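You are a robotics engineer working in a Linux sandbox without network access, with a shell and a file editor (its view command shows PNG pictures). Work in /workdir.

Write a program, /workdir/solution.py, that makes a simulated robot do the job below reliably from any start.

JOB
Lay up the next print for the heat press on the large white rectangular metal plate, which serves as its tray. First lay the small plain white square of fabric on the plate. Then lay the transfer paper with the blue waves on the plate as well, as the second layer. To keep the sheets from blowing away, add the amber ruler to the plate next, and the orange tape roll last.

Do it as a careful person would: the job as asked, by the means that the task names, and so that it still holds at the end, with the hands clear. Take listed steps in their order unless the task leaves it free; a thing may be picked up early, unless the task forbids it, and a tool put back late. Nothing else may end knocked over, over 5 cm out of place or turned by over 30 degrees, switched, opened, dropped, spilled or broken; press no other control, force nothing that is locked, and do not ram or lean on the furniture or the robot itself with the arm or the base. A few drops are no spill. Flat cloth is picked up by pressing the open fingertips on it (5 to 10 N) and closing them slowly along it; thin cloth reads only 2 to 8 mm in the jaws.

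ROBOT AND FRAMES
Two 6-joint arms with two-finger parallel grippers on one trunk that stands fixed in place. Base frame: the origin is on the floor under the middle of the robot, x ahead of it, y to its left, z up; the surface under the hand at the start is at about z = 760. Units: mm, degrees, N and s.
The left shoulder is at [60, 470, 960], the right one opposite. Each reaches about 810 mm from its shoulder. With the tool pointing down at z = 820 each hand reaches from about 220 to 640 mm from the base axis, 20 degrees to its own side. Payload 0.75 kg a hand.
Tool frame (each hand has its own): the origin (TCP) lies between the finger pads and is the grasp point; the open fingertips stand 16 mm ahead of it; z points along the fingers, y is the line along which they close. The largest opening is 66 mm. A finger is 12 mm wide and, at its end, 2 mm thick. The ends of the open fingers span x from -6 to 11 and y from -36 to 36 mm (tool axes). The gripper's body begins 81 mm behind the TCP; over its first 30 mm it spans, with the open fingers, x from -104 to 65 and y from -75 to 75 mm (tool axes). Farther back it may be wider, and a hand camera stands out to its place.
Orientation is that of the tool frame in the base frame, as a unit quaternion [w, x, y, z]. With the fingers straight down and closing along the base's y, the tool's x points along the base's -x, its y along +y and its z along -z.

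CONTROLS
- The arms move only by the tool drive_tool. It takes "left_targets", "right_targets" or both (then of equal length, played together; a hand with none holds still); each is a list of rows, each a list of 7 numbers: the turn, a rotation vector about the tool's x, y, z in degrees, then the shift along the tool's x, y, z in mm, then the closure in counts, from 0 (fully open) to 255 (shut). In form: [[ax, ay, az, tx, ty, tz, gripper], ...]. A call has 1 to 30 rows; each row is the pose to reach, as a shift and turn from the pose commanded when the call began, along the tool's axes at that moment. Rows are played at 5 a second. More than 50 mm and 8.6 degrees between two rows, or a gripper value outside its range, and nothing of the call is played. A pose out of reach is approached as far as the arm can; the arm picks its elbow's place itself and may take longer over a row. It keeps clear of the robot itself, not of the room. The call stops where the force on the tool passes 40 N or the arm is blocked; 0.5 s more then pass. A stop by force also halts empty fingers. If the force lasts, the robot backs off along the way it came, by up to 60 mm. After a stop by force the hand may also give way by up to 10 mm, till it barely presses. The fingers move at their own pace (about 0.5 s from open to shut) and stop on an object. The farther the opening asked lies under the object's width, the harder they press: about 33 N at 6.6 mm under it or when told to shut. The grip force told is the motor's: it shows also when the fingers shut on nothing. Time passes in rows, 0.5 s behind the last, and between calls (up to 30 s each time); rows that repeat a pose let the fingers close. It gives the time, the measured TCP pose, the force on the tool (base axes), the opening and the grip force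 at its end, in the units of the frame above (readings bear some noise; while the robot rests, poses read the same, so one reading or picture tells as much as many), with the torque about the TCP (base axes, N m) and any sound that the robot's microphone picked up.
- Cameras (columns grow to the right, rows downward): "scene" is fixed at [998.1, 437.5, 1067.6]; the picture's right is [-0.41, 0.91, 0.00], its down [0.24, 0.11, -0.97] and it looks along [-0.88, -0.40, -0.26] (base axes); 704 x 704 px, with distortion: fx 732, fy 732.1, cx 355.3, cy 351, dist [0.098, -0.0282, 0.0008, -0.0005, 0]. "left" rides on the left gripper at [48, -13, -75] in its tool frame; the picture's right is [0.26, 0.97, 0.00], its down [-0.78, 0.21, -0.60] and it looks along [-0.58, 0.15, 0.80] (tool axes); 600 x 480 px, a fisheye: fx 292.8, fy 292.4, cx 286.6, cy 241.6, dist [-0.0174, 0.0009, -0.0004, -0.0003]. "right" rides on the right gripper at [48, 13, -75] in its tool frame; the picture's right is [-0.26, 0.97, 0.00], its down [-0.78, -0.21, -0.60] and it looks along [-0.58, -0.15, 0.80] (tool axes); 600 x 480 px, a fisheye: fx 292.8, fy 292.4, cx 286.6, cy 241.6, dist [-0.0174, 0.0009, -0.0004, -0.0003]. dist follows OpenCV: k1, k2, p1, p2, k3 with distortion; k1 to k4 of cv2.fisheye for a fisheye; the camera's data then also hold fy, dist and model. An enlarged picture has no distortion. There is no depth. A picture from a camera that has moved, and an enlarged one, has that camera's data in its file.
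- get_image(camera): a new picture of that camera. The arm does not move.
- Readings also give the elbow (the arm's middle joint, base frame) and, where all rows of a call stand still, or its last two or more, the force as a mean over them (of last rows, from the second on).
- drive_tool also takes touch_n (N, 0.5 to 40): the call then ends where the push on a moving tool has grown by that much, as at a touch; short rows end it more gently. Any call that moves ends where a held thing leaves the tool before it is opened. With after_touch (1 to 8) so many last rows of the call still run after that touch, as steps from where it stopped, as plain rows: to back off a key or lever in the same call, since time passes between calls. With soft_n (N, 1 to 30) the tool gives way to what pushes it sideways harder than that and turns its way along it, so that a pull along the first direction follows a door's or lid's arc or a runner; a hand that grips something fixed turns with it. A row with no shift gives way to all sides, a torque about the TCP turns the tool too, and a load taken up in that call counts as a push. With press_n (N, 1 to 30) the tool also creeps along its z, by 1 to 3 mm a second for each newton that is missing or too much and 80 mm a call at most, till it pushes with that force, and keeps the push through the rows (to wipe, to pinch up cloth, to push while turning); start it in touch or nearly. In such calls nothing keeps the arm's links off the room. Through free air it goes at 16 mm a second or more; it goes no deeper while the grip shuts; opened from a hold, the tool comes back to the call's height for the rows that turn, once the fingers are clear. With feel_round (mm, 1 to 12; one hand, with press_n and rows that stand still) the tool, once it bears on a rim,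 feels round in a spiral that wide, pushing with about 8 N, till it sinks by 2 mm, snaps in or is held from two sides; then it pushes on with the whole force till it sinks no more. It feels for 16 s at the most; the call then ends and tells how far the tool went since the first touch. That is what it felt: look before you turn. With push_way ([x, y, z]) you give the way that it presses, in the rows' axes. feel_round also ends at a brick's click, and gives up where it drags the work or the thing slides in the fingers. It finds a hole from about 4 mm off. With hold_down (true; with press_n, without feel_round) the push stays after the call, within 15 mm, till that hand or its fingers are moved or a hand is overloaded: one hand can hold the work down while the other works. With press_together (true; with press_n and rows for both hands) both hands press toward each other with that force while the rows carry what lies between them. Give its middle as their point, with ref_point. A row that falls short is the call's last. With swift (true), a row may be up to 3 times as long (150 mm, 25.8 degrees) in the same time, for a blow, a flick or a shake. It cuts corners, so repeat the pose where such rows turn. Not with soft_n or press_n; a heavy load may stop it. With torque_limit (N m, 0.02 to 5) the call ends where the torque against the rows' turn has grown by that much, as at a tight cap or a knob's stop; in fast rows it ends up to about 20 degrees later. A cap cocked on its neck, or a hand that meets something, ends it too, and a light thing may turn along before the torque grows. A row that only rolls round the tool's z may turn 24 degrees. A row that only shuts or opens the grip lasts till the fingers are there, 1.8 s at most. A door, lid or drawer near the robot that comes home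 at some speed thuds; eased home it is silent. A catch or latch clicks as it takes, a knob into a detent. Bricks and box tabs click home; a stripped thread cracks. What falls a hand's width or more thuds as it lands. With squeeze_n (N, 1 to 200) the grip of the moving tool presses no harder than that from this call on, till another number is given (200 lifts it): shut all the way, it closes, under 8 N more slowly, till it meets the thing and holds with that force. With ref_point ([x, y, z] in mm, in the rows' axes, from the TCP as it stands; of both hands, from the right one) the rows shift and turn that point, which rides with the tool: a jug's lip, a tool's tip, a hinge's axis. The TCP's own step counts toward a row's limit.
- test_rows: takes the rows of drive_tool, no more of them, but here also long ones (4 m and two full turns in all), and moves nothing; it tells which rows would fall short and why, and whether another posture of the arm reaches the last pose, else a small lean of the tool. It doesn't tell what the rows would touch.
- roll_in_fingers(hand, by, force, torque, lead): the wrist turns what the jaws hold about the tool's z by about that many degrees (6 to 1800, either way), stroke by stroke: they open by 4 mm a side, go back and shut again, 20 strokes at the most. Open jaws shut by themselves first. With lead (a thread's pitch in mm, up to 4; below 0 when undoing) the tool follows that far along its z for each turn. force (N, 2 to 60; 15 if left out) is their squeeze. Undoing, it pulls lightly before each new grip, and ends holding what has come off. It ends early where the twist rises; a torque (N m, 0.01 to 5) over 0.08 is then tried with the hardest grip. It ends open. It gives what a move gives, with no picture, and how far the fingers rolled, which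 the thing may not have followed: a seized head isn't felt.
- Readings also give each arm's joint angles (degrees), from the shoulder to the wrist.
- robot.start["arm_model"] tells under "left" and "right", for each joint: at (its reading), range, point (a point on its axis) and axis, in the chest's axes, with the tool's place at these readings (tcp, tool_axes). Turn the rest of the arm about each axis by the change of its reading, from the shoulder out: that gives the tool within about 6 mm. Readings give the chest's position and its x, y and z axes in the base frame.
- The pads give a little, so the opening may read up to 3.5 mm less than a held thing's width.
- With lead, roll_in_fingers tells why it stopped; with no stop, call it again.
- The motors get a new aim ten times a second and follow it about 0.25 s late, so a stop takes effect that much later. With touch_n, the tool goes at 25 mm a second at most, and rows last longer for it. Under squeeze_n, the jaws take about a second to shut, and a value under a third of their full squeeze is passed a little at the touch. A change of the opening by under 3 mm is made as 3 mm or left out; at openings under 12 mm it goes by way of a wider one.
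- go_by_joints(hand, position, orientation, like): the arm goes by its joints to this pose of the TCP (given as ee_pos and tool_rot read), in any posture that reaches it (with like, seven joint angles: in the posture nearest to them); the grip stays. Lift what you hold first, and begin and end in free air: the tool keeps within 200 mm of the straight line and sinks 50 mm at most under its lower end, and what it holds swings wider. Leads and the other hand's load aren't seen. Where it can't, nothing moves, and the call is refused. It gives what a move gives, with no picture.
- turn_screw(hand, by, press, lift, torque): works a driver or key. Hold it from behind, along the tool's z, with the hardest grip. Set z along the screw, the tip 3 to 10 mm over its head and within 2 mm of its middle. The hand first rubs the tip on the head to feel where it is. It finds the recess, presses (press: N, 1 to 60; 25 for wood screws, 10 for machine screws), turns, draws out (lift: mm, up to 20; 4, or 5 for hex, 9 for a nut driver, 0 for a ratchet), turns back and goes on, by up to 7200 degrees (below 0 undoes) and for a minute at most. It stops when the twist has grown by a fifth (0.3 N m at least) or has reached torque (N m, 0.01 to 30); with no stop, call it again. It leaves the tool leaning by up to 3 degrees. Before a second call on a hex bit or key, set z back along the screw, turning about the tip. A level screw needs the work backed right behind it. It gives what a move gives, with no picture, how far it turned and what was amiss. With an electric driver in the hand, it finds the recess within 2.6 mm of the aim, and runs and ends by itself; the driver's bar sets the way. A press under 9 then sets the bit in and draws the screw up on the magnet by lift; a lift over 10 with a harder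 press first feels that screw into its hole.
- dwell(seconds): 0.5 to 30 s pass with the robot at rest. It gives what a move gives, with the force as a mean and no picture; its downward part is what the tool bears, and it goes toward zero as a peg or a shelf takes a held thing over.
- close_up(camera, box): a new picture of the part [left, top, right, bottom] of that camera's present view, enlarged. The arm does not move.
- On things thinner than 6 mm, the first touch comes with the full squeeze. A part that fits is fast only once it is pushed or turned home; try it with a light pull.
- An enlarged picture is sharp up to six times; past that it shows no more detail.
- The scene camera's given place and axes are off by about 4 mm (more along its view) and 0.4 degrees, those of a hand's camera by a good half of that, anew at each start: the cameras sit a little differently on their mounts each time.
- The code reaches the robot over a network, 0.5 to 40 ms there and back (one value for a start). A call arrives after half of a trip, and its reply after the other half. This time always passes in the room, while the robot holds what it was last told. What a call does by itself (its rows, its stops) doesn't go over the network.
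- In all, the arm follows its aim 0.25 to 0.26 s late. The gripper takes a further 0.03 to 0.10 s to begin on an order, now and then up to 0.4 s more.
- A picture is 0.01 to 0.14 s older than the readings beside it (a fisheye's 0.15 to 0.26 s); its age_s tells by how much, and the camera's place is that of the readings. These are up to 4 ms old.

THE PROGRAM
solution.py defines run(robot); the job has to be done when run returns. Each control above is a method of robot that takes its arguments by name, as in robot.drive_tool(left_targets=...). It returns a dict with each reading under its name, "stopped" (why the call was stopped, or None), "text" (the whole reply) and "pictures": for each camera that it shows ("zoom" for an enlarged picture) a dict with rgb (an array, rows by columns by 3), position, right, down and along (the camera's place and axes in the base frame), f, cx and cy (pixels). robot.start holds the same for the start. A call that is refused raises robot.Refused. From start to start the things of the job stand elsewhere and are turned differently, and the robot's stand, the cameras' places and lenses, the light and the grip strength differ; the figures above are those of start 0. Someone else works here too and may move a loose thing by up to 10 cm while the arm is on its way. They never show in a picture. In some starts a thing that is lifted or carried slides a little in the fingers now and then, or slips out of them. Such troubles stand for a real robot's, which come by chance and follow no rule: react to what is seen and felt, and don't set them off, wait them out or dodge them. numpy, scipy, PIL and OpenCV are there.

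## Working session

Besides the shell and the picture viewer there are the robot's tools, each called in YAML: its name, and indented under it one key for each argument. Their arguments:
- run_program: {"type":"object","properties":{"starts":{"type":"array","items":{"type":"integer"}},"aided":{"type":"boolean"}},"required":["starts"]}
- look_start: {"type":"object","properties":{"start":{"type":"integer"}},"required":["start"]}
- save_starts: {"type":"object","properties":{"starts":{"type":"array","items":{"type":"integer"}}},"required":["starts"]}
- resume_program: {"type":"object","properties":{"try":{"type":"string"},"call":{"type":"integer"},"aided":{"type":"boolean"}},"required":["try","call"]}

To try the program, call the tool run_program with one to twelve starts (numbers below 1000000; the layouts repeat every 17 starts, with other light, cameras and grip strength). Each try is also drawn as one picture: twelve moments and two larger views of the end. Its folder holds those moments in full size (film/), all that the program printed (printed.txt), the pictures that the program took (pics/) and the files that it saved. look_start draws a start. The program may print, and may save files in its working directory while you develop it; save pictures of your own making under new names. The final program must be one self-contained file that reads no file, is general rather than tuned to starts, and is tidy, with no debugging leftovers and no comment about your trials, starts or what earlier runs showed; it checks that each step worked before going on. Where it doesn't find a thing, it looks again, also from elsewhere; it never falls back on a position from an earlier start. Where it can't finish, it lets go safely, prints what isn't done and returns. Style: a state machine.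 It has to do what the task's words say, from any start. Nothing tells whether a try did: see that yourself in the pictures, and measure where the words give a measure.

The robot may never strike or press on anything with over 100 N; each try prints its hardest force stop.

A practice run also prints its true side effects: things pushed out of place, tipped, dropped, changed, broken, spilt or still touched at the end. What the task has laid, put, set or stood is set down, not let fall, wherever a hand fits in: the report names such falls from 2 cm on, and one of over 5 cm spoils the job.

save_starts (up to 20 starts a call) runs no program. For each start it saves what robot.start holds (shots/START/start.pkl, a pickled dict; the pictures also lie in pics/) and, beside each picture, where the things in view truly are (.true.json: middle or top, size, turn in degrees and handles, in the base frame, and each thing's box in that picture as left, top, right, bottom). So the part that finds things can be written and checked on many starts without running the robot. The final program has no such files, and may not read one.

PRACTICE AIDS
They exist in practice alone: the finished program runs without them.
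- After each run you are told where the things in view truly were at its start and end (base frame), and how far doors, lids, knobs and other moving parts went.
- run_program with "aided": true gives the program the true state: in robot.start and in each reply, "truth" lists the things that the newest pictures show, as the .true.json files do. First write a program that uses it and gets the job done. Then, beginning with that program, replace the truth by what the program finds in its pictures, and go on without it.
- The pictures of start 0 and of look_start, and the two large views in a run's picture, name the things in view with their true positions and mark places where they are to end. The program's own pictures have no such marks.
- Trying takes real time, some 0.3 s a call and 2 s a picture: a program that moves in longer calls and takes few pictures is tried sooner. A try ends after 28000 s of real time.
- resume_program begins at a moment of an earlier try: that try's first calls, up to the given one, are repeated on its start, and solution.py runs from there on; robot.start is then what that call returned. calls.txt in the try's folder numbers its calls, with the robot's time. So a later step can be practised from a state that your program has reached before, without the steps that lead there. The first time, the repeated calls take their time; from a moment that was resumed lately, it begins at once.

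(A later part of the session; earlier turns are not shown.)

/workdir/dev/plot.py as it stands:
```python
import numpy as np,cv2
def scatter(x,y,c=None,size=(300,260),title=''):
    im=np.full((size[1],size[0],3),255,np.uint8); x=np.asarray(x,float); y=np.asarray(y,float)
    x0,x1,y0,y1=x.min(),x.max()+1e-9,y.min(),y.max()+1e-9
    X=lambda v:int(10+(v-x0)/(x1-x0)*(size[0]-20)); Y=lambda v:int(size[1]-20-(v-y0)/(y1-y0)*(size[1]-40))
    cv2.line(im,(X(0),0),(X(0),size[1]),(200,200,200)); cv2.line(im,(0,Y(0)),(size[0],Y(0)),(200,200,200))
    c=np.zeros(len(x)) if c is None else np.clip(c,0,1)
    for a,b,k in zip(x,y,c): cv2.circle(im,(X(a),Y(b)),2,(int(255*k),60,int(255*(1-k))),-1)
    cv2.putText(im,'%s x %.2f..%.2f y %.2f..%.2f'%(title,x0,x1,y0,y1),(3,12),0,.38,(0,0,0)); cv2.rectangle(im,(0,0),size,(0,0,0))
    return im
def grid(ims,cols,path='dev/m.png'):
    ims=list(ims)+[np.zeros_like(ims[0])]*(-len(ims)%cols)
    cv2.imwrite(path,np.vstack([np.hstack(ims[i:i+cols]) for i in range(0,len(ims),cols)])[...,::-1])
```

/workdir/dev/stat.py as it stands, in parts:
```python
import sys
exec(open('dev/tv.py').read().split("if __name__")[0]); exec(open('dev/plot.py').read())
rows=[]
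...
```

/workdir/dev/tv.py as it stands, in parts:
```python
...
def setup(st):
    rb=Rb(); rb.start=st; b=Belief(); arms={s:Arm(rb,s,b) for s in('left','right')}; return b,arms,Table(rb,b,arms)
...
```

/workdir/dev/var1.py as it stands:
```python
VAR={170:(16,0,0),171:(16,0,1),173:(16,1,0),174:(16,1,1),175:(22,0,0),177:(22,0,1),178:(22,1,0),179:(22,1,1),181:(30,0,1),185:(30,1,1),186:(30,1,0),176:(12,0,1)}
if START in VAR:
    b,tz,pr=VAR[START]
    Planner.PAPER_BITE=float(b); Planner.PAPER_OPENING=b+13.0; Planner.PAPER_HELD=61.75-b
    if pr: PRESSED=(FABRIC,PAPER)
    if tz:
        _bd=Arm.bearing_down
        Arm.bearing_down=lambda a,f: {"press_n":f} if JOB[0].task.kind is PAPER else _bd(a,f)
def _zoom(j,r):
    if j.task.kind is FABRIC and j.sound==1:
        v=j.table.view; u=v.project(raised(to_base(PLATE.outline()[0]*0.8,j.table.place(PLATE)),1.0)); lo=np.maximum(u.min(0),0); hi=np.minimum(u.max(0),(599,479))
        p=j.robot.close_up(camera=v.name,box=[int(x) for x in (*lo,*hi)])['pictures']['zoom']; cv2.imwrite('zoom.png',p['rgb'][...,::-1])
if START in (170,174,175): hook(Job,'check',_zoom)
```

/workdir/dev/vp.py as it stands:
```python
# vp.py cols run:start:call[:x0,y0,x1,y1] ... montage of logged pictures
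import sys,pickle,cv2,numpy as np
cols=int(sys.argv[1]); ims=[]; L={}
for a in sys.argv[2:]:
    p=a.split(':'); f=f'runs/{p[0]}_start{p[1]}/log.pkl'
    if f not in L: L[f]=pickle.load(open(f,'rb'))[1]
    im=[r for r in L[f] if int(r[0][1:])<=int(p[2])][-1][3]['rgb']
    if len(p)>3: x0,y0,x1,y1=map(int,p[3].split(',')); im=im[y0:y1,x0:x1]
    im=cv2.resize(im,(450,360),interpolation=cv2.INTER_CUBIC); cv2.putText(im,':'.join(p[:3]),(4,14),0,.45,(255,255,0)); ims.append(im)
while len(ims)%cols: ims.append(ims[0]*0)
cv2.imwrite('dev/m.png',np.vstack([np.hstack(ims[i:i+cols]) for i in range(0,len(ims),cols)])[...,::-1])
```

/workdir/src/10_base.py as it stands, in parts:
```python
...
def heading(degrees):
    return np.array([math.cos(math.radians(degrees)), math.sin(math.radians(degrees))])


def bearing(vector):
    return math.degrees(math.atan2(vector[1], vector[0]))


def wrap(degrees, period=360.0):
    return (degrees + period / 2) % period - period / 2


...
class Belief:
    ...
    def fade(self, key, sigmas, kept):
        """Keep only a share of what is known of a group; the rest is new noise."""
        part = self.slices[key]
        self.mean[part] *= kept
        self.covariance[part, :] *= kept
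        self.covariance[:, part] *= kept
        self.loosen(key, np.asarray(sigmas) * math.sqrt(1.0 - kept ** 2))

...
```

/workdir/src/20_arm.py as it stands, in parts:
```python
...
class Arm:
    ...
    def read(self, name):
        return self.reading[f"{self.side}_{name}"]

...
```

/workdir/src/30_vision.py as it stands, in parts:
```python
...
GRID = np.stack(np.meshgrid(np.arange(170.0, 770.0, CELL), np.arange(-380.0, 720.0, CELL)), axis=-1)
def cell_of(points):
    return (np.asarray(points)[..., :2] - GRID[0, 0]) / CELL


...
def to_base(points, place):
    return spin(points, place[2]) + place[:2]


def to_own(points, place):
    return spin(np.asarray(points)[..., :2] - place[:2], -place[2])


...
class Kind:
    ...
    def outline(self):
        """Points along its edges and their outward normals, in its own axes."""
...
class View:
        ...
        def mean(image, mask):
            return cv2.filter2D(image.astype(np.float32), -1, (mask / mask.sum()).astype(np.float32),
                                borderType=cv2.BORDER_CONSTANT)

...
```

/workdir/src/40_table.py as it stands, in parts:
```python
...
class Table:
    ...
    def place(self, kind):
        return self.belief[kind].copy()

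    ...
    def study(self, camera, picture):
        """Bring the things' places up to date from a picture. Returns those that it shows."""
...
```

```bash
cd /workdir && awk '$1>=107 && $1<=136' runs/017_start171/out.txt | cut -c1-190 | sed 's/  */ /g'
```

```text
107 move l (443.8 507.8 h30.0 y13.6 l0.0 r-0.03) err 1.1 -0.7 h-0.3 y-0.0 r-0.02 w27.0
108 look l oth[9, -2] | unk [] (445.2 507.1 h29.8 y13.6 l-0.0 r-0.04)
108 H rul at 436 509 y-166 onplate -187 -333 y-10 z [31, 34] tilt 0 | held err [2, 2] y-0 grip [-1.0, 0.0] 0
108 GRASP -> CARRY 
109 STOP stopped in row 21 (left hand): the held thing left the tool; the commanded pose is now the measured one
109 move l (418.0 102.3 h30.0 y24.0 l0.0 r0.00) err 5.6 72.8 h-1.6 y-4.3 r0.93 w0.0
109 CARRY -> RECOVER 
110 fingers [14.0] {} (423.9 174.9 h28.3 y19.8 l0.8 r0.80) w 14.1 ff 0.1 F [2.1, -3.2, 0.8]
111 move l (423.3 174.8 h40.0 y19.8 l0.8 r0.80) err -1.1 0.8 h-4.6 y0.1 r0.39 w14.1
111 RECOVER -> CHECK 
112 move l (422.3 175.6 h95.0 y19.8 l0.4 r1.19) err -1.0 0.2 h1.9 y-0.4 r-0.07 w14.1
113 move l (418.6 119.7 h170.0 y-31.3 l0.0 r0.00) err 0.6 0.4 h4.2 y0.2 r0.07 w65.7
114 look l pla[8, -4] oth[10, -2] rul[8, -4] tap[8, -2] | unk [] (418.6 119.7 h174.5 y-31.0 l0.6 r0.03)
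114 T fab -4 17 y6 open 1.00 top 4 cz [2, 3, 2, 2] | wav -2 9 y2 open 1.00 top 13 cz [1, 3, 5, 10] | rul -44 -59 y-6 z [1, 4] tilt 0 => sound 2 known True [44.0, 59.0, -6.0] 150x28
114 CHECK -> PLAN 
114 PLAN -> APPROACH LAY ruler left grip [0.0, 0.0] y0 o48 lean 0/0 berth [0.0, -25.0, 0.0] tw 54/69 st 455/513 cost 23.7
115 move l (424.7 196.8 h95.0 y17.5 l0.0 r0.00) err 0.4 -0.9 h-2.3 y-0.3 r0.02 w47.9
116 look l pla[8, -4] rul[8, -4] tap[8, -2] | unk [] (424.8 195.2 h93.8 y17.2 l0.0 r0.01)
117 move l (424.8 197.0 h40.0 y17.4 l0.0 r0.00) err 0.7 -0.4 h2.8 y0.4 r-0.24 w47.9
118 look l rul[8, -4] tap[8, -2] | unk [] (425.6 196.5 h43.2 y17.8 l0.1 r-0.39)
119 move l (424.8 196.9 h15.5 y17.4 l0.0 r0.00) err 0.3 -0.1 h0.5 y0.3 r-0.30 w47.9
120 look l rul[8, -4] tap[8, -1] | unk [] (425.2 196.7 h16.4 y17.7 l-0.1 r-0.43)
120 APPROACH -> GRASP 
121 move l (424.6 196.8 h7.5 y17.4 l0.0 r0.00) err 0.1 1.8 h-1.9 y0.3 r0.18 w47.9
122 press [1.0] {} (425.5 197.6 h1.9 y17.7 l0.1 r0.04) w 47.5 ff 0.0 F [-2.1, 1.9, 9.1]
124 fingers [0.0] {} (426.1 197.8 h2.4 y17.5 l0.1 r0.05) w 27.0 ff 32.9 F [-4.5, 3.2, -0.3]
126 move l (426.3 197.8 h30.0 y17.5 l0.0 r-0.06) err -0.1 0.0 h-3.3 y0.4 r0.07 w27.0
127 look l tap[8, -1] | unk [] (426.1 198.1 h27.0 y17.8 l0.1 r-0.01)
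127 H rul at 419 201 y-161 onplate -46 -58 y-5 z [26, 29] tilt 0 | held err [0, 1] y-0 grip [-1.0, -0.0] -1
127 GRASP -> CARRY 
128 move l (418.7 102.1 h30.0 y23.2 l0.0 r0.00) err 1.4 0.4 h1.2 y0.2 r0.27 w27.0
129 look l pla[8, -3] tap[9, -2] | unk [] (420.0 102.4 h30.6 y23.4 l0.2 r0.29)
129 H rul at 413 106 y-156 onplate -2 26 y0 z [31, 34] tilt 0 | held err [1, 0] y0 grip [-1.0, 0.0] -1
129 CARRY -> LAY 
130 move l (417.5 102.3 h16.0 y23.4 l0.0 r0.00) err 0.0 -0.1 h1.0 y0.1 r0.33 w27.0
131 STOP stopped in row 6 (left hand): the held thing left the tool; the commanded pose is now the measured one
131 move l (417.5 102.3 h6.0 y23.4 l0.0 r0.00) err -1.2 -1.3 h-2.2 y0.1 r0.06 w0.0
131 LAY -> RECOVER 
132 fingers [14.0] {} (416.3 100.9 h3.6 y23.4 l-0.3 r-0.04) w 14.1 ff 0.1 F [7.1, -7.3, 0.6]
133 move l (416.5 101.0 h40.0 y23.4 l-0.3 r-0.04) err -1.2 0.9 h-4.2 y-0.1 r0.58 w14.1
133 RECOVER -> CHECK 
134 move l (415.3 101.9 h95.0 y23.3 l-0.5 r0.53) err -0.4 0.9 h1.0 y0.2 r0.34 w14.1
135 move l (418.4 119.7 h170.0 y-31.3 l0.0 r0.00) err 0.2 1.0 h1.9 y0.3 r0.01 w65.7
136 look l pla[8, -3] oth[10, -2] rul[8, -4] tap[8, -2] | unk [] (418.3 121.1 h172.2 y-31.0 l-0.1 r0.04)
136 T fab -2 10 y6 open 1.00 top 4 cz [2, 2, 2, 2] | wav 103 50 y-7 open 1.00 top 13 cz [6, 4, 1, 7] | rul 4 23 y-1 z [3, 6] tilt 0 => sound 3 
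136 CHECK -> PLAN 
136 PLAN -> APPROACH LAY tape roll left grip [7.0, 41.0] y-10 o32 lean 0/0 berth [0.0, 13.0, 300.0] tw -1/-6 st 317/481 cost 0.0
```

```bash
cd /workdir && awk '$1>=64 && $1<=86' runs/017_start185/out.txt | cut -c1-170 | sed 's/  */ /g'; python - <<'E'
import cv2,numpy as np,glob
d='runs/017_start185/'
fs=sorted(glob.glob(d+'v*.jpg')); print([f[-14:] for f in fs])
sel=[f for f in fs if any(k in f for k in ('v003','v036','v064'))]+[f for f in fs if 65<int(f.split('/v')[1][:3])<87][:5]
ims=[cv2.resize(cv2.imread(f),(420,336)) for f in sel]
for im,f in zip(ims,sel): cv2.putText(im,f[-14:],(4,14),0,.5,(0,255,255))
c=cv2.imread(d+'clutter.png'); c=np.rot90(c.transpose(0,1,2)); ims.append(cv2.resize(c[:,::-1].copy(),(420,336)))
while len(ims)%3: ims.append(ims[0]*0)
cv2.imwrite('dev/m.png',np.vstack([np.hstack(ims[i:i+3]) for i in range(0,len(ims),3)]))
E
```

```text
 64 look r pla[-5, 6] rul[-7, 9] | unk ['wav', 'oth'] (305.4 14.8 h172.3 y44.0 l8.2 r0.13)
 64 T fab 15 33 y35 open 1.00 top 5 cz [2, 4, 2, 2] | wav -4 18 y-2 open 1.00 top 18 cz [12, 3, 9, 3] => sound 2 
 64 CHECK -> PLAN 
 64 PLAN -> APPROACH LAY ruler left grip [0.0, 0.0] y0 o48 lean 0/0 berth [0.0, -25.0, 180.0] tw 33/-48 st 444/531 cost 0.0
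 65 move r (330.0 -400.0 h220.0 y15.0 l5.0 r0.00) err -2.3 1.6 h-1.1 y-0.1 r1.72 w65.9
 66 move l (439.9 240.7 h95.0 y2.4 l0.0 r0.00) err -3.8 3.9 h-8.0 y-0.3 r1.02 w47.9
 67 look l rul[-7, 7] | unk ['oth'] (438.2 245.2 h86.9 y1.9 l-0.7 r1.05)
 68 move l (440.2 239.4 h40.0 y2.5 l0.0 r0.00) err -2.7 -1.9 h-6.3 y0.5 r0.36 w47.9
 69 look l rul[-7, 7] | unk ['oth'] (437.6 237.8 h33.8 y3.0 l-0.8 r0.37)
 72 move l (440.0 239.4 h12.0 y2.5 l0.0 r0.00) err -1.4 0.5 h-2.8 y-0.1 r0.05 w47.9
 73 look l rul[-7, 8] | unk ['oth'] (438.2 239.8 h9.0 y2.4 l-0.3 r0.08)
 73 APPROACH -> GRASP 
 74 move l (440.1 239.6 h4.0 y2.4 l0.0 r0.00) err 1.7 -1.0 h2.4 y-0.2 r-0.02 w47.9
 75 press [2.0] {} (442.8 238.5 h-1.9 y2.5 l0.4 r-0.01) w 48.2 ff 1.7 F [-14.4, 8.1, 10.5]
 76 press [2.0, 0.0] {'rows': 4} (444.4 239.6 h-1.8 y2.6 l0.6 r0.11) w 26.6 ff 32.4 F [-12.6, 10.1, 8.3]
 77 touch [0.0] {} (448.1 236.4 h0.1 y2.3 l1.1 r-0.35) w 26.6 ff 32.6 F [-5.3, 3.2, 0.3]
 78 move l (448.1 236.4 h30.0 y2.3 l1.1 r-0.35) err -1.2 -0.2 h-3.0 y0.0 r0.06 w26.6
 79 look l | unk ['oth'] (446.8 236.2 h27.0 y2.3 l0.8 r-0.29)
 79 H rul at 451 232 y-178 onplate -243 59 y20 z [29, 33] tilt 0 | held err [1, 3] y1 grip [-1.0, -4.0] 0
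 79 GRASP -> CARRY 
 81 move l (336.7 153.6 h28.5 y253.0 l0.4 r-0.15) err -0.2 -1.5 h0.7 y-0.3 r0.32 w26.6
 82 move l (335.6 18.5 h30.0 y253.0 l0.0 r0.00) err -1.8 0.3 h-0.3 y-0.6 r0.38 w26.6
 83 look l pla[-2, 2] | unk ['oth'] (335.7 20.8 h25.6 y-107.7 l-0.2 r0.31)
 83 H rul at 341 20 y72 onplate -7 20 y0 z [33, 37] tilt 1 | held err [0, -1] y0 grip [2.0, -3.0] 0
 83 CARRY -> LAY 
 84 move l (338.1 13.5 h16.0 y253.4 l0.0 r0.00) err -0.4 1.4 h0.1 y-0.1 r-0.22 w26.6
 85 move l (338.1 13.5 h6.0 y253.4 l0.0 r0.00) err -0.5 -0.1 h-1.8 y0.2 r-0.15 w26.6
 86 look l pla[-2, 2] | unk ['oth'] (337.5 13.5 h4.3 y-106.4 l-0.2 r-0.13)
 86 H rul at 343 13 y73 onplate -1 24 y1 z [11, 15] tilt 0 | held err [-2, 0] y0 grip [2.0, -0.0] 0
['/v000_left.jpg', 'v000_right.jpg', 'v000_scene.jpg', '/v003_left.jpg', 'v006_right.jpg', 'v008_right.jpg', 'v012_right.jpg', 'v022_right.jpg', 'v025_right.jpg', 'v029_right.jpg', 'v036_right.jpg', 'v038_right.jpg', 'v040_right.jpg', 'v042_right.jpg', 'v050_right.jpg', 'v053_right.jpg', 'v057_right.jpg', 'v064_right.jpg', '/v067_left.jpg', '/v069_left.jpg', '/v073_left.jpg', '/v079_left.jpg', '/v083_left.jpg', '/v086_left.jpg', '/v091_left.jpg', '/v093_left.jpg', '/v095_left.jpg', '/v097_left.jpg', '/v103_left.jpg', '/v106_left.jpg', 'v107_scene.jpg', '/v114_left.jpg', '/v119_left.jpg']
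```

View /workdir/dev/m.png

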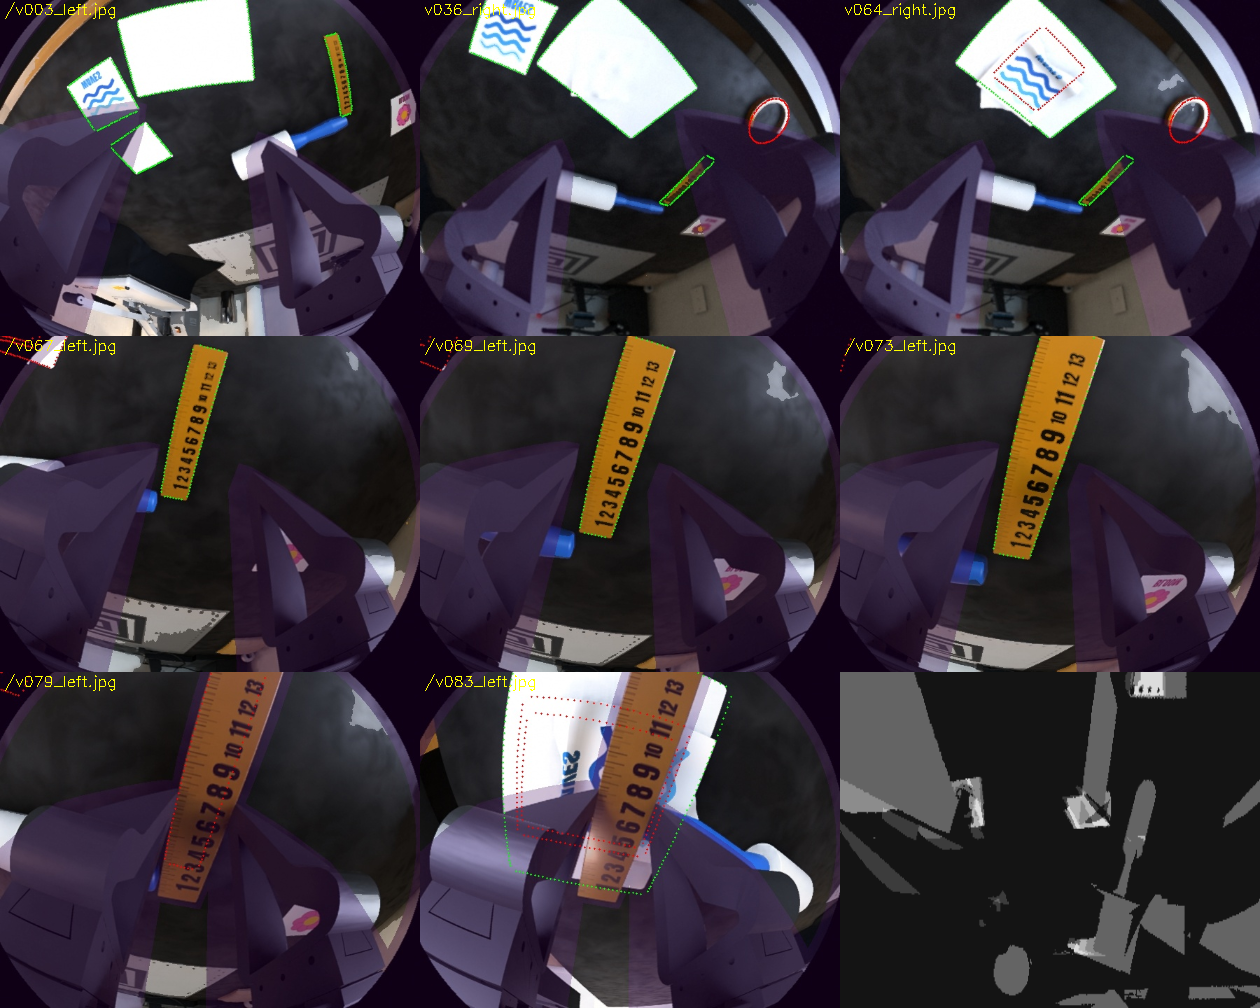

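```bash
cd /workdir && cat > dev/tc.py <<'E'
# replay of the clutter map: tc.py run:start:lastcall ...
import sys; A=sys.argv[1:]; sys.argv=sys.argv[:1]; __name__='x'
exec(open('dev/tv.py').read())
ims=[]
for a in A:
    r,s,last=a.split(':'); st,rec=pickle.load(open(f'runs/{r}_start{s}/log.pkl','rb')); b,arms,table=setup(st)
    ro=[t for x in rec for t in x[4] if t['name']=='lint roller'][0]
    for tag,h,rep,pic,tr in rec:
        if int(tag[1:])>int(last): break
        if h in arms:
            if rep[h+'_width']<10: break
            a_=arms[h]; q=a_.angles; a_.reading=rep; b.fade((h,'trim'),a_.TRIM_SIGMAS,math.exp(-abs(a_.angles-q).sum()/80))
        table.study(h,pic)
    im=np.zeros(GRID.shape[:2]+(3,),np.uint8); im[...,0]=np.clip(table.clutter*40+100,0,255); im[...,2]=255*(table.clutter_distance==0)
    for k in table.known:
        for u in cell_of(to_base(k.outline()[0],table.place(k))): cv2.circle(im,(int(u[0]),int(u[1])),0,(0,255,0))
    c=np.array(ro['centre'][:2]); d=heading(ro['yaw']); n=heading(ro['yaw']+90)
    for pts in ([c-108*d+9*n,c+10*d+9*n,c+10*d-9*n,c-108*d-9*n],[c+8*d+26*n,c+108*d+26*n,c+108*d-26*n,c+8*d-26*n]):
        cv2.polylines(im,[np.round(cell_of(np.array(pts))).astype(np.int32)],True,(0,255,255))
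    im=cv2.resize(im[::-1],None,fx=1.25,fy=1.25,interpolation=cv2.INTER_NEAREST); cv2.putText(im,a,(4,14),0,.45,(255,255,255)); ims.append(im)
while len(ims)%4: ims.append(ims[0]*0)
cv2.imwrite('dev/m.png',np.vstack([np.hstack(ims[i:i+4]) for i in range(0,len(ims),4)]))
E
python dev/tc.py 017:185:3 017:185:12 017:170:12 017:171:12 017:174:12 017:178:12 017:181:12 017:186:12
```

```text
(no output)
```

View /workdir/dev/m.png

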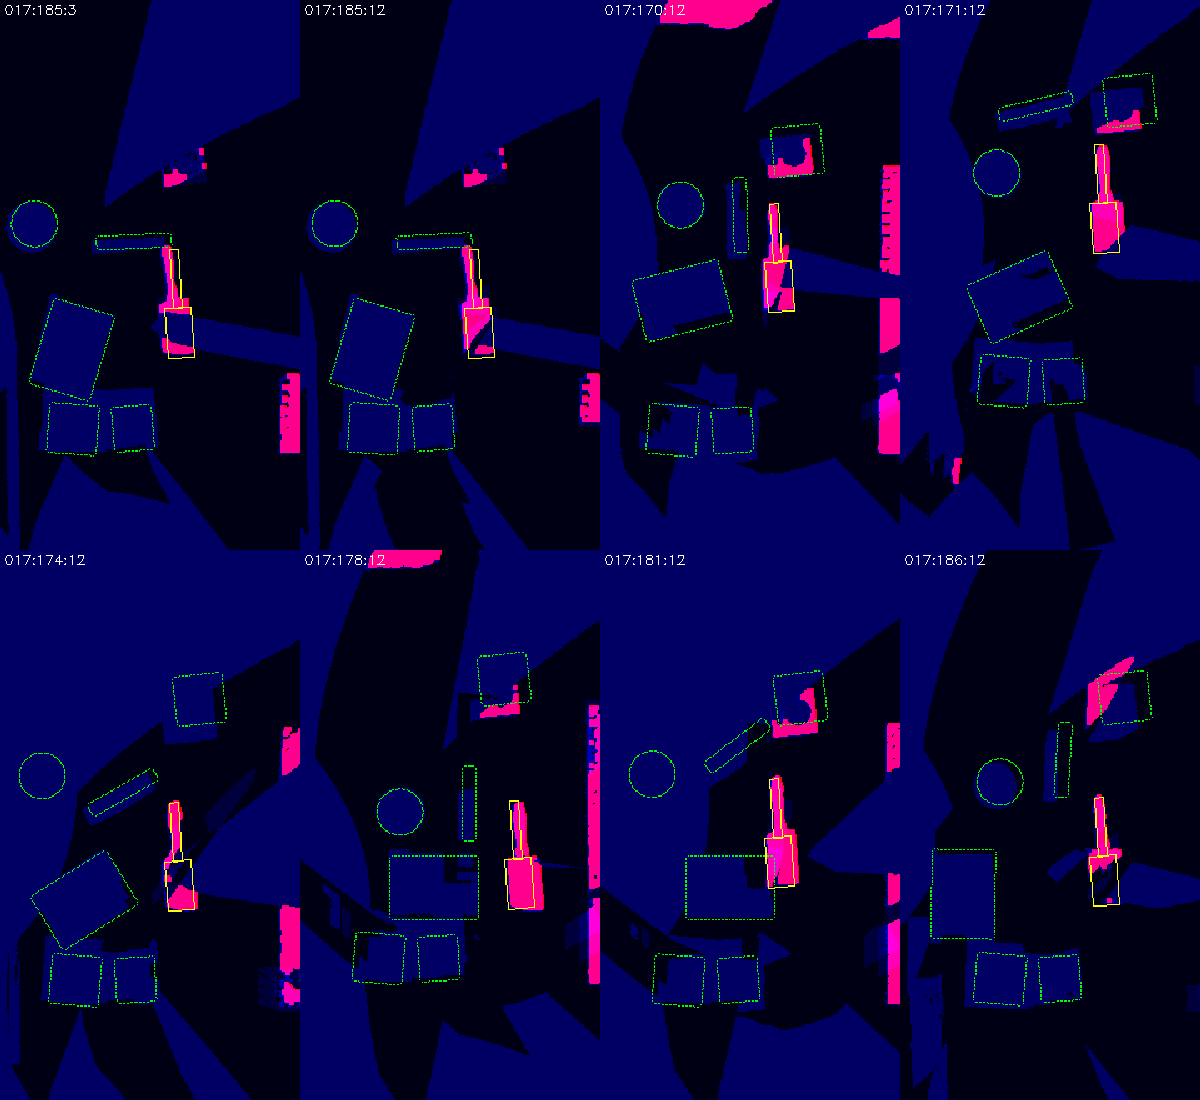

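```bash
cd /workdir && python - <<'E'
import re
exec(open('dev/var1.py').readline())
for s,v in sorted(VAR.items(),key=lambda x:x[1]):
    if v[0]<20: continue
    L=open(f'runs/017_start{s}/out.txt').read().split('\n'); on=False; print('==',s,v)
    for i,l in enumerate(L):
        if 'PLAN -> APPROACH' in l: on='wave' in l; 
        if on and ('PLAN -> APP' in l): print('  ',re.sub(r'.*transfer','',l)[:75])
        if on and ('press [8.0, 0.0]' in l): print('   close',l[l.find('('):l.find('ff')])
        if on and ' H ' in l: print('   H',l[l.find('onplate'):l.find('grip')].replace(', ',','),'w',re.findall(r'w([\d.]+)$',L[i-2]))
E
python dev/vp.py 4 $(for s in 170 174 175 177 178 181 185 186; do echo 017:$s:999:130,0,490,288; done)
```

```text
== 175 (22, 0, 0)
    left grip [0.0, 45.0] y0 o35 lean 5/5 berth [0.0, 0.0, 0.0] tw 52/37 st 54
   close (384.1 -2.6 h3.8 y-6.1 l5.4 r-1.50) w 2.7 
   H onplate -10 153 y-23 open 0.71 top 104 cz [104,42,6,70] | held err [2,-6] y24  w ['1.2']
   H onplate 1 8 y-24 open 0.72 top 103 cz [103,40,3,69] | held err [1,-6] y24  w ['1.2']
   H onplate -3 -5 y-8 open 0.94 top 33 cz [33,16,33,25] | held err [-5,-4] y8  w ['1.2']
== 177 (22, 0, 1)
    left grip [-45.0, 0.0] y270 o35 lean 0/0 berth [0.0, 0.0, 90.0] tw -26/33 
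   close (277.4 -47.1 h-2.5 y-94.1 l2.5 r0.77) w 1.4 
   H onplate 26 210 y9 open 0.74 top 87 cz [74,79,29,25] | held err [18,-6] y2  w ['1.4']
   H onplate 6 9 y-5 open 0.69 top 88 cz [76,81,20,28] | held err [10,17] y5  w ['1.4']
   H onplate 4 12 y-2 open 0.90 top 21 cz [9,12,3,3] | held err [7,8] y3  w ['1.4']
== 178 (22, 1, 0)
    left grip [-45.0, 0.0] y270 o35 lean 15/20 berth [0.0, 0.0, 90.0] tw -29/5
   close (282.0 -103.4 h5.4 y-95.9 l15.2 r0.71) w 2.3 
    right grip [-45.0, 0.0] y270 o35 lean 0/30 berth [0.0, 0.0, 90.0] tw -134/
   close (262.7 -127.7 h-0.3 y-75.4 l-0.6 r0.48) w 1.6 
   H onplate -146 -162 y11 open 0.83 top 100 cz [100,67,43,44] | held err [7,4] y4  w ['1.6']
   H onplate 4 2 y-7 open 0.81 top 96 cz [80,90,65,37] | held err [-5,12] y6  w ['1.6']
   H onplate 2 -12 y-2 open 0.88 top 37 cz [17,30,14,22] | held err [-4,13] y2  w ['1.6']
== 179 (22, 1, 1)
    left grip [-45.0, 0.0] y270 o35 lean 15/15 berth [0.0, 0.0, 90.0] tw -29/4
   close (281.0 -102.3 h4.0 y-94.8 l15.6 r0.97) w 1.4 
    left grip [-45.0, 0.0] y270 o35 lean 10/15 berth [0.0, 0.0, 90.0] tw -21/4
   close (267.1 -124.1 h4.1 y-90.9 l11.7 r0.38) w 3.6 
   H onplate 124 224 y-16 open 0.86 top 89 cz [77,75,68,31] | held err [17,25] y24  w ['1.4']
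   H onplate -22 13 y-23 open 0.70 top 95 cz [75,89,54,11] | held err [-20,29] y22  w ['1.4']
   H onplate -23 21 y-37 open 0.94 top 32 cz [8,0,20,32] | held err [-21,25] y37  w ['1.4']
== 181 (30, 0, 1)
    left grip [-41.0, 0.0] y270 o43 lean 25/0 berth [0.0, 0.0, 270.0] tw -28/-
   close (289.4 -143.5 h-1.3 y-94.8 l26.6 r0.51) w 2.0 
   H onplate 117 202 y-13 open 0.87 top 92 cz [75,87,46,69] | held err [11,7] y9  w ['1.5']
   H onplate -0 10 y-6 open 0.83 top 103 cz [97,60,30,56] | held err [-1,-9] y7  w ['1.5']
   H onplate 4 -7 y-10 open 0.89 top 32 cz [26,5,17,8] | held err [5,-7] y10  w ['1.5']
== 186 (30, 1, 0)
    right grip [-41.0, 0.0] y90 o43 lean 0/5 berth [0.0, 0.0, 90.0] tw 33/22 s
   close (335.2 -133.6 h-0.7 y85.1 l0.7 r-0.56) w 1.5 
   H onplate 161 61 y-8 open 0.81 top 84 cz [73,75,31,33] | held err [11,-3] y4  w ['1.3']
   H onplate -2 7 y-4 open 0.80 top 88 cz [77,74,29,38] | held err [10,-3] y4  w ['1.3']
   H onplate -1 -5 y-2 open 0.92 top 20 cz [10,6,5,3] | held err [5,-2] y3  w ['1.3']
== 185 (30, 1, 1)
    right grip [-41.0, 0.0] y90 o43 lean 0/5 berth [0.0, 0.0, 270.0] tw 27/7 s
   close (280.3 -130.8 h-1.6 y86.0 l0.8 r-0.70) w 4.3 
   H onplate 149 33 y9 open 0.79 top 86 cz [74,76,43,31] | held err [9,-3] y3  w ['1.4']
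   H onplate -4 11 y-3 open 0.82 top 91 cz [80,75,45,38] | held err [6,-5] y3  w ['1.4']
   H onplate -3 -5 y-4 open 0.91 top 22 cz [11,7,10,3] | held err [3,-4] y4  w ['1.4']
```

View /workdir/dev/m.png

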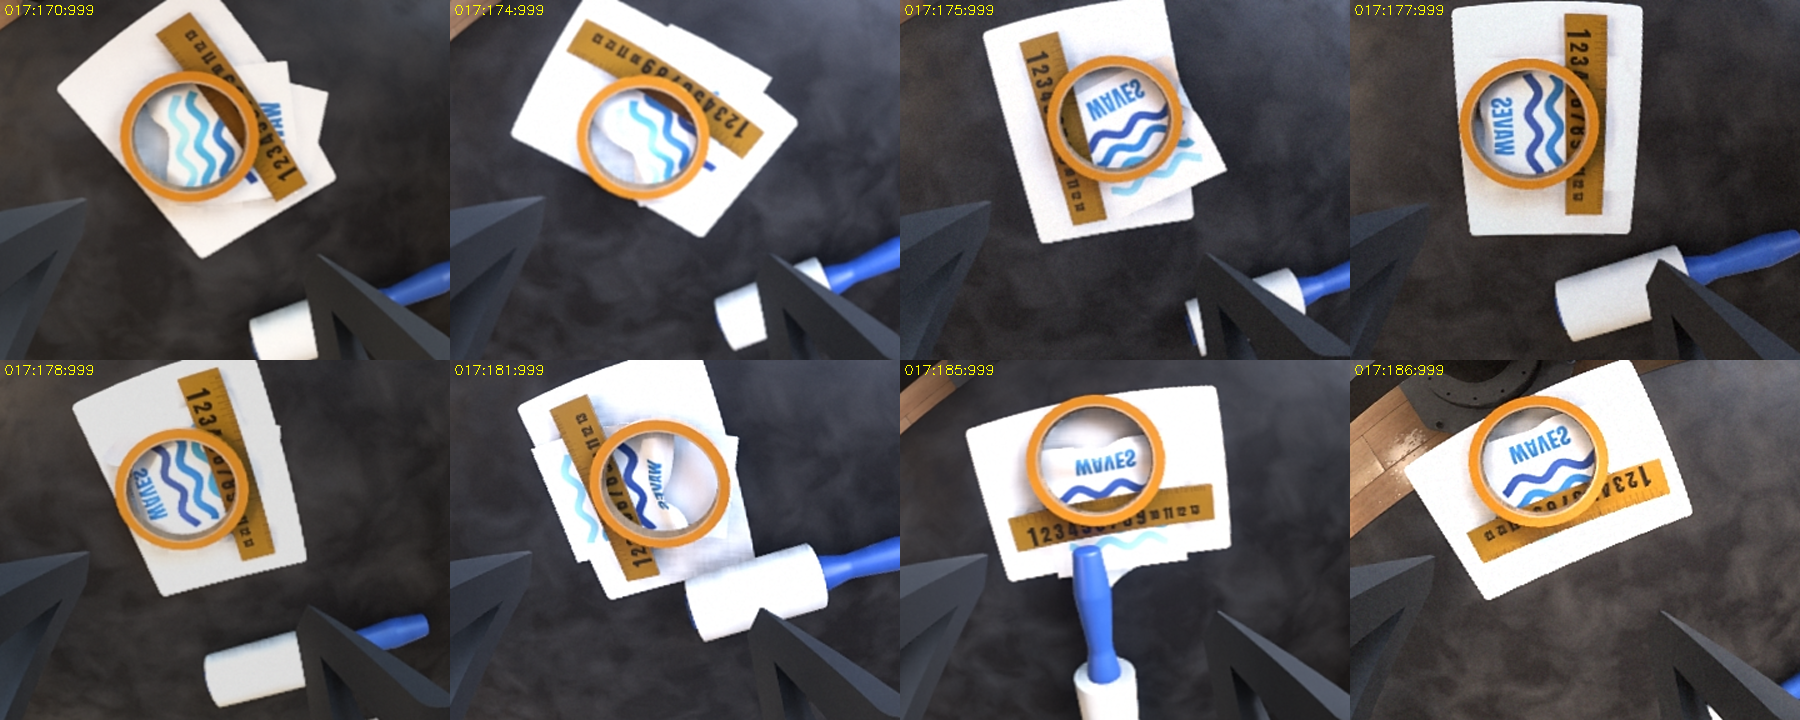

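```bash
cd /workdir && python - <<'E'
import re
for s in (175,178,179,177,170,171):
    L=open(f'runs/017_start{s}/out.txt').read().split('\n'); on=False; print('==',s); n=0
    for i,l in enumerate(L):
        if 'PLAN -> APPROACH' in l:
            on='wave' in l; n+=on
            if on and n<3: print(l[l.find('transfer')+9:])
        if on and n<3 and ('press [8' in l or 'touch' in l): print('  ',re.sub(r"\{.*?\}",lambda m:m.group(0)[11:],l).replace('  ',' ').replace(', ',','))
E
```

```text
== 175
left grip [0.0, 45.0] y0 o35 lean 5/5 berth [0.0, 0.0, 0.0] tw 52/37 st 548/444 cost 0.6
    49  press [8.0] (381.8 3.0 h3.5 y-6.0 l4.7 r-0.98) w 35.4 ff 0.5 F [-13.6,19.7,11.7]
    50  press [8.0] 'roll': 0.38} (383.2 1.7 h3.2 y-6.1 l4.9 r-0.74) w 34.8 ff 0.0 F [-10.3,15.0,12.3]
    51  press [8.0,0.0] (384.1 -2.6 h3.8 y-6.1 l5.4 r-1.50) w 2.7 ff 3.9 F [-8.9,11.7,11.9]
    52  touch [0.0] (385.5 -3.8 h0.5 y-6.3 l5.8 r-1.93) w 1.2 ff 26.6 F [3.1,-6.3,-1.6]
== 178
left grip [-45.0, 0.0] y270 o35 lean 15/20 berth [0.0, 0.0, 90.0] tw -29/56 st 553/554 cost 2.6
    48  press [8.0] (280.3 -103.4 h4.9 y-95.9 l14.9 r0.61) w 35.1 ff 0.3 F [-0.7,5.3,12.7]
    49  press [8.0,0.0] (282.0 -103.4 h5.4 y-95.9 l15.2 r0.71) w 2.3 ff 5.4 F [1.9,-0.3,11.9]
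    50  touch [0.0] (281.3 -102.9 h0.4 y-95.8 l15.0 r0.49) w 1.1 ff 1.8 F [9.5,-19.0,-2.5]
right grip [-45.0, 0.0] y270 o35 lean 0/30 berth [0.0, 0.0, 90.0] tw -134/-60 st 393/546 cost 8.8
    67  press [8.0] (259.6 -127.9 h-0.6 y-75.4 l-0.4 r1.03) w 34.6 ff 0.2 F [-4.8,-6.8,12.7]
    68  press [8.0] 'roll': -0.43} (259.6 -127.8 h-0.6 y-75.3 l-0.5 r1.05) w 34.4 ff 0.0 F [-3.5,-3.7,13.4]
    69  press [8.0] 'roll': -0.45} (259.5 -128.0 h-0.6 y-75.0 l-0.5 r0.64) w 34.6 ff 0.0 F [-4.8,-8.4,15.0]
    70  press [8.0,0.0] (262.7 -127.7 h-0.3 y-75.4 l-0.6 r0.48) w 1.6 ff 7.5 F [-0.3,-3.1,13.4]
    71  touch [0.0] (262.1 -125.7 h0.1 y-75.4 l-0.8 r0.68) w 1.6 ff 7.1 F [-3.5,-9.0,-2.4]
== 179
left grip [-45.0, 0.0] y270 o35 lean 15/15 berth [0.0, 0.0, 90.0] tw -29/44 st 545/550 cost 1.9
    46  press [8.0] (278.5 -98.5 h3.7 y-94.8 l14.8 r0.78) w 34.8 ff 0.0 F [-7.6,19.8,11.3]
    47  press [8.0] 'roll': -0.18} (278.9 -100.7 h3.7 y-94.8 l15.1 r0.71) w 34.8 ff 0.0 F [-9.3,24.7,11.2]
    48  press [8.0,0.0] (281.0 -102.3 h4.0 y-94.8 l15.6 r0.97) w 1.4 ff 4.8 F [2.1,0.2,13.4]
left grip [-45.0, 0.0] y270 o35 lean 10/15 berth [0.0, 0.0, 90.0] tw -21/44 st 585/553 cost 8.4
    66  press [8.0] (262.8 -121.6 h3.8 y-91.3 l11.2 r0.82) w 34.8 ff 0.1 F [-9.7,27.3,11.5]
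    67  press [8.0] 'roll': -0.22} (262.9 -121.9 h3.8 y-91.3 l11.3 r0.90) w 34.8 ff 0.0 F [-5.7,15.2,11.6]
    68  press [8.0] 'roll': -0.3} (263.2 -123.4 h4.1 y-91.3 l11.4 r0.90) w 34.8 ff 0.1 F [-11.4,28.5,11.8]
    69  press [8.0] 'roll': -0.3} (263.3 -123.5 h4.0 y-91.3 l11.4 r0.90) w 34.8 ff 0.0 F [-3.0,8.3,11.8]
    70  press [8.0] 'roll': -0.3} (263.3 -123.7 h4.3 y-91.2 l11.7 r0.25) w 34.8 ff 0.1 F [-7.6,18.7,11.8]
    71  press [8.0,0.0] (267.1 -124.1 h4.1 y-90.9 l11.7 r0.38) w 3.6 ff 6.1 F [7.1,-11.4,12.7]
    72  touch [0.0] (265.9 -124.6 h0.3 y-91.2 l11.8 r0.31) w 2.6 ff 3.8 F [-1.8,4.4,-3.5]
== 177
left grip [-45.0, 0.0] y270 o35 lean 0/0 berth [0.0, 0.0, 90.0] tw -26/33 st 549/474 cost 0.2
    38  press [8.0] (271.1 -43.4 h-2.6 y-94.1 l1.6 r1.26) w 35.1 ff 0.5 F [-5.2,12.3,15.6]
    39  press [8.0] 'roll': -0.66} (272.2 -44.6 h-2.8 y-94.3 l2.0 r0.94) w 34.8 ff 0.0 F [-8.9,22.0,10.8]
    40  press [8.0] 'roll': -0.34} (272.5 -45.1 h-2.9 y-94.3 l2.2 r0.95) w 34.8 ff 0.0 F [-9.4,19.6,11.7]
    41  press [8.0] 'roll': -0.35} (273.3 -46.5 h-2.5 y-94.1 l2.4 r0.54) w 34.8 ff 0.2 F [-9.2,20.9,12.5]
    42  press [8.0,0.0] (277.4 -47.1 h-2.5 y-94.1 l2.5 r0.77) w 1.4 ff 30.2 F [0.9,-1.9,13.7]
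    43  touch [0.0] (276.8 -48.5 h-0.7 y-94.0 l2.9 r0.56) w 1.4 ff 30.0 F [0.9,0.2,-2.4]
== 170
right grip [48.0, 0.0] y90 o29 lean 10/35 berth [0.0, 0.0, 270.0] tw 41/-57 st 418/540 cost 4.8
    43  press [8.0] (366.9 -140.4 h-1.3 y84.8 l10.9 r0.09) w 28.8 ff 1.0 F [-5.4,-5.5,14.3]
    44  press [8.0] 'roll': 0.51} (366.8 -140.2 h-1.4 y85.1 l10.7 r0.45) w 28.7 ff 1.1 F [-8.7,-9.1,13.4]
    45  press [8.0,0.0] (367.2 -138.1 h-1.5 y84.9 l11.1 r0.41) w 0.0 ff 25.2 F [-9.2,-8.6,13.4]
right grip [48.0, 0.0] y90 o29 lean 10/35 berth [0.0, 0.0, 270.0] tw 46/-57 st 425/540 cost 4.8
    59  press [8.0] (364.8 -132.8 h-1.6 y-269.5 l10.4 r0.23) w 29.3 ff 0.5 F [-7.7,-8.3,12.0]
    60  press [8.0] 'roll': 0.37} (364.9 -132.6 h-1.6 y-269.4 l10.5 r0.06) w 29.3 ff 0.6 F [-9.5,-8.5,13.5]
    61  press [8.0] 'roll': 0.54} (365.5 -131.5 h-1.8 y-269.5 l10.8 r0.72) w 29.3 ff 1.3 F [-8.4,-8.4,14.2]
    62  press [8.0,0.0] (364.5 -129.3 h-1.6 y-269.6 l11.1 r0.73) w 1.5 ff 13.9 F [-2.7,-2.0,12.7]
    63  touch [0.0] (365.4 -128.7 h-0.2 y-269.1 l11.1 r0.69) w 1.3 ff 13.9 F [-3.2,-3.6,-2.8]
== 171
left grip [0.0, 48.0] y0 o29 lean 5/5 berth [0.0, 0.0, 0.0] tw 51/68 st 551/440 cost 0.8
    41  press [8.0] (385.5 4.0 h-2.9 y-5.0 l5.7 r-1.50) w 28.9 ff 0.6 F [1.1,-2.7,14.3]
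    42  press [8.0] 'roll': 0.9} (385.8 3.6 h-2.8 y-4.7 l5.4 r-0.86) w 28.9 ff 0.2 F [-11.6,17.4,12.1]
    43  press [8.0] 'roll': 0.26} (385.8 3.6 h-2.5 y-4.7 l5.5 r-0.85) w 28.9 ff 0.1 F [-8.0,10.5,12.6]
    44  press [8.0] 'roll': 0.25} (385.8 3.7 h-2.4 y-4.8 l5.6 r-0.60) w 28.9 ff 0.2 F [-11.7,15.4,10.7]
    45  press [8.0,0.0] (386.3 0.7 h-2.3 y-4.8 l5.9 r-1.04) w 1.9 ff 4.7 F [2.0,-6.7,11.5]
left grip [0.0, 48.0] y0 o29 lean 5/5 berth [0.0, 0.0, 0.0] tw 40/68 st 551/440 cost 0.8
    59  press [8.0] (394.7 7.6 h-3.4 y-15.4 l5.7 r-1.05) w 28.9 ff 0.0 F [-6.2,9.5,12.5]
    60  press [8.0] 'roll': 0.45} (394.8 7.4 h-3.2 y-15.4 l5.8 r-0.68) w 28.9 ff 0.2 F [-4.1,6.7,12.7]
    61  press [8.0,0.0] (394.4 4.1 h-2.8 y-15.6 l6.2 r-0.73) w 0.0 ff 26.1 F [4.4,-7.4,14.0]
```

```bash
cd /workdir && cat > dev/sh.py <<'E'
# sheets' true places at the looks round the laying of the paper; v is signed so that the crease side is +
import sys,pickle,glob,re,numpy as np
sys.path.insert(0,'.')
exec(open('src/10_base.py').read()); exec(open('src/30_vision.py').read())
for d in sorted(glob.glob(f'runs/{sys.argv[1]}_start*')):
    st,rec=pickle.load(open(d+'/log.pkl','rb')); L=open(d+'/out.txt').read().split('\n')
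    calls=[int(l[:3]) for l in L if ' H wav' in l][-2:]; 
    if not calls: continue
    calls+=[int(l[:3]) for l in L if ' T ' in l and int(l[:3])>calls[-1]][:3]; o=d[-4:]; sg=None
    R={int(r[0][1:]):r for r in rec}
    T={t['name']:t for t in R[calls[1]][4]}; p=T['blank photo plate']; pl=np.r_[p['centre'][:2],p['yaw']+90]
    r=R[calls[1]]; sg=np.sign(to_own(np.array(r[2][r[1]+'_ee_pos']),pl)[1]); 
    for c in calls:
        if c not in R: continue
        T={t['name']:t for t in R[c][4]}; o+=' |'
        for n in ('blank fabric patch','wave transfer'):
            q=np.array(T[n]['own_corners']); u=to_own(q.mean(0),pl)*sg
            o+=' %3d,%3d'%tuple(u)+(' y%3d'%wrap(bearing(q[1]-q[0]+q[2]-q[3])-pl[2],90) if n[0]=='w' or c==calls[0] else '')
        if c==calls[2]: o+=' t%2d c%2d'%(T[n]['top_z']-760,q[:,2].max()-760)
    print(o)
E
python dev/sh.py 017; cat dev/var1.py | head -1
```

```text
t170 | -20,-24 y-40 -21,  1 y -9 | -19,-24  -2,  7 y-17 | -20,-26 -11, -5 y-24 t21 c21 | -20,-26 -10, -7 y-21 | -24,-29 -15, -8 y-24
t171 |   0,  1 y  3  -1, -5 y  0 |   0,  0   0, 10 y  0 |   4,-17   1, -9 y  1 t13 c10 |   4,-17   1, -9 y  1 |   2, -9 -103,-50 y -6
t173 |  -9,-15 y 27   7,  1 y 25 |  -8,-14  -2, 12 y  2 | -11,-29 -12, -5 y -4 t31 c31 | -21,-51   9,-23 y 30 | -21,-50  10,-21 y 31
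t174 | -13,-11 y  8 -13,  3 y-30 | -13,-11 -12, 16 y-31 | -16,-25 -20,  2 y-33 t22 c19 | -16,-24 -19,  0 y-31 | -15,-26 -18,  0 y-31
t175 |  -3, 12 y  6   0, -8 y-23 |  -2, 13   3,  5 y -8 |   2, 24  18, 20 y 16 t26 c26 |   2, 24  18, 19 y 17 |   1, 29  16, 25 y 19
t176 |   4, 14 y  7 -15,-11 y-43 |   6, 12 -15,  1 y 41 |  10,  0 -13,-10 y-37 t30 c30 |   7,  7 -16, -4 y-35 |   0,  4 -18, -9 y-28
t177 |  -4, -1 y  2   5,  8 y -4 |  -4, -1   3, 11 y -2 |  -8,-18  -1, -3 y -1 t14 c 5 |  -8,-18  -1, -3 y -1 |  -8,-19  -1, -2 y  0
t178 |  -7,-11 y -9  -3, -2 y -6 |  -6,-10  -1, 12 y -2 |  -5,-11   2,  4 y  1 t26 c26 |  -5,-11   2,  3 y  0 |  -3,-12   3,  4 y  3
t179 |  -3,-12 y -7 -21, 12 y-23 |  -4,-13 -23, 21 y-37 |  -5,-31 -28,  1 y-33 t15 c13 |  -5,-31 -28,  0 y-33 |  -5,-31 -28,  0 y-33
t181 |   5,  7 y-15   0,-10 y -6 |   3,  5  -3,  6 y -9 |   5, 15   0,-21 y -7 t24 c18 |   5, 16   0,-22 y -5 |   6, 15   0,-21 y -5
t185 | -16, -8 y 33   3,-11 y -3 | -16, -8   2,  4 y -3 | -15,-32   3,-18 y -2 t18 c12 | -15,-32   2,-18 y  0 | -14,-32   2,-17 y  0
t186 |   3, -4 y  5   2, -6 y -4 |   1, -7   1,  5 y -2 |   1, -7   0,  0 y -1 t15 c 6 |   1, -7   0,  0 y -1 |   5,-10   2, -5 y -4
VAR={170:(16,0,0),171:(16,0,1),173:(16,1,0),174:(16,1,1),175:(22,0,0),177:(22,0,1),178:(22,1,0),179:(22,1,1),181:(30,0,1),185:(30,1,1),186:(30,1,0),176:(12,0,1)}
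```

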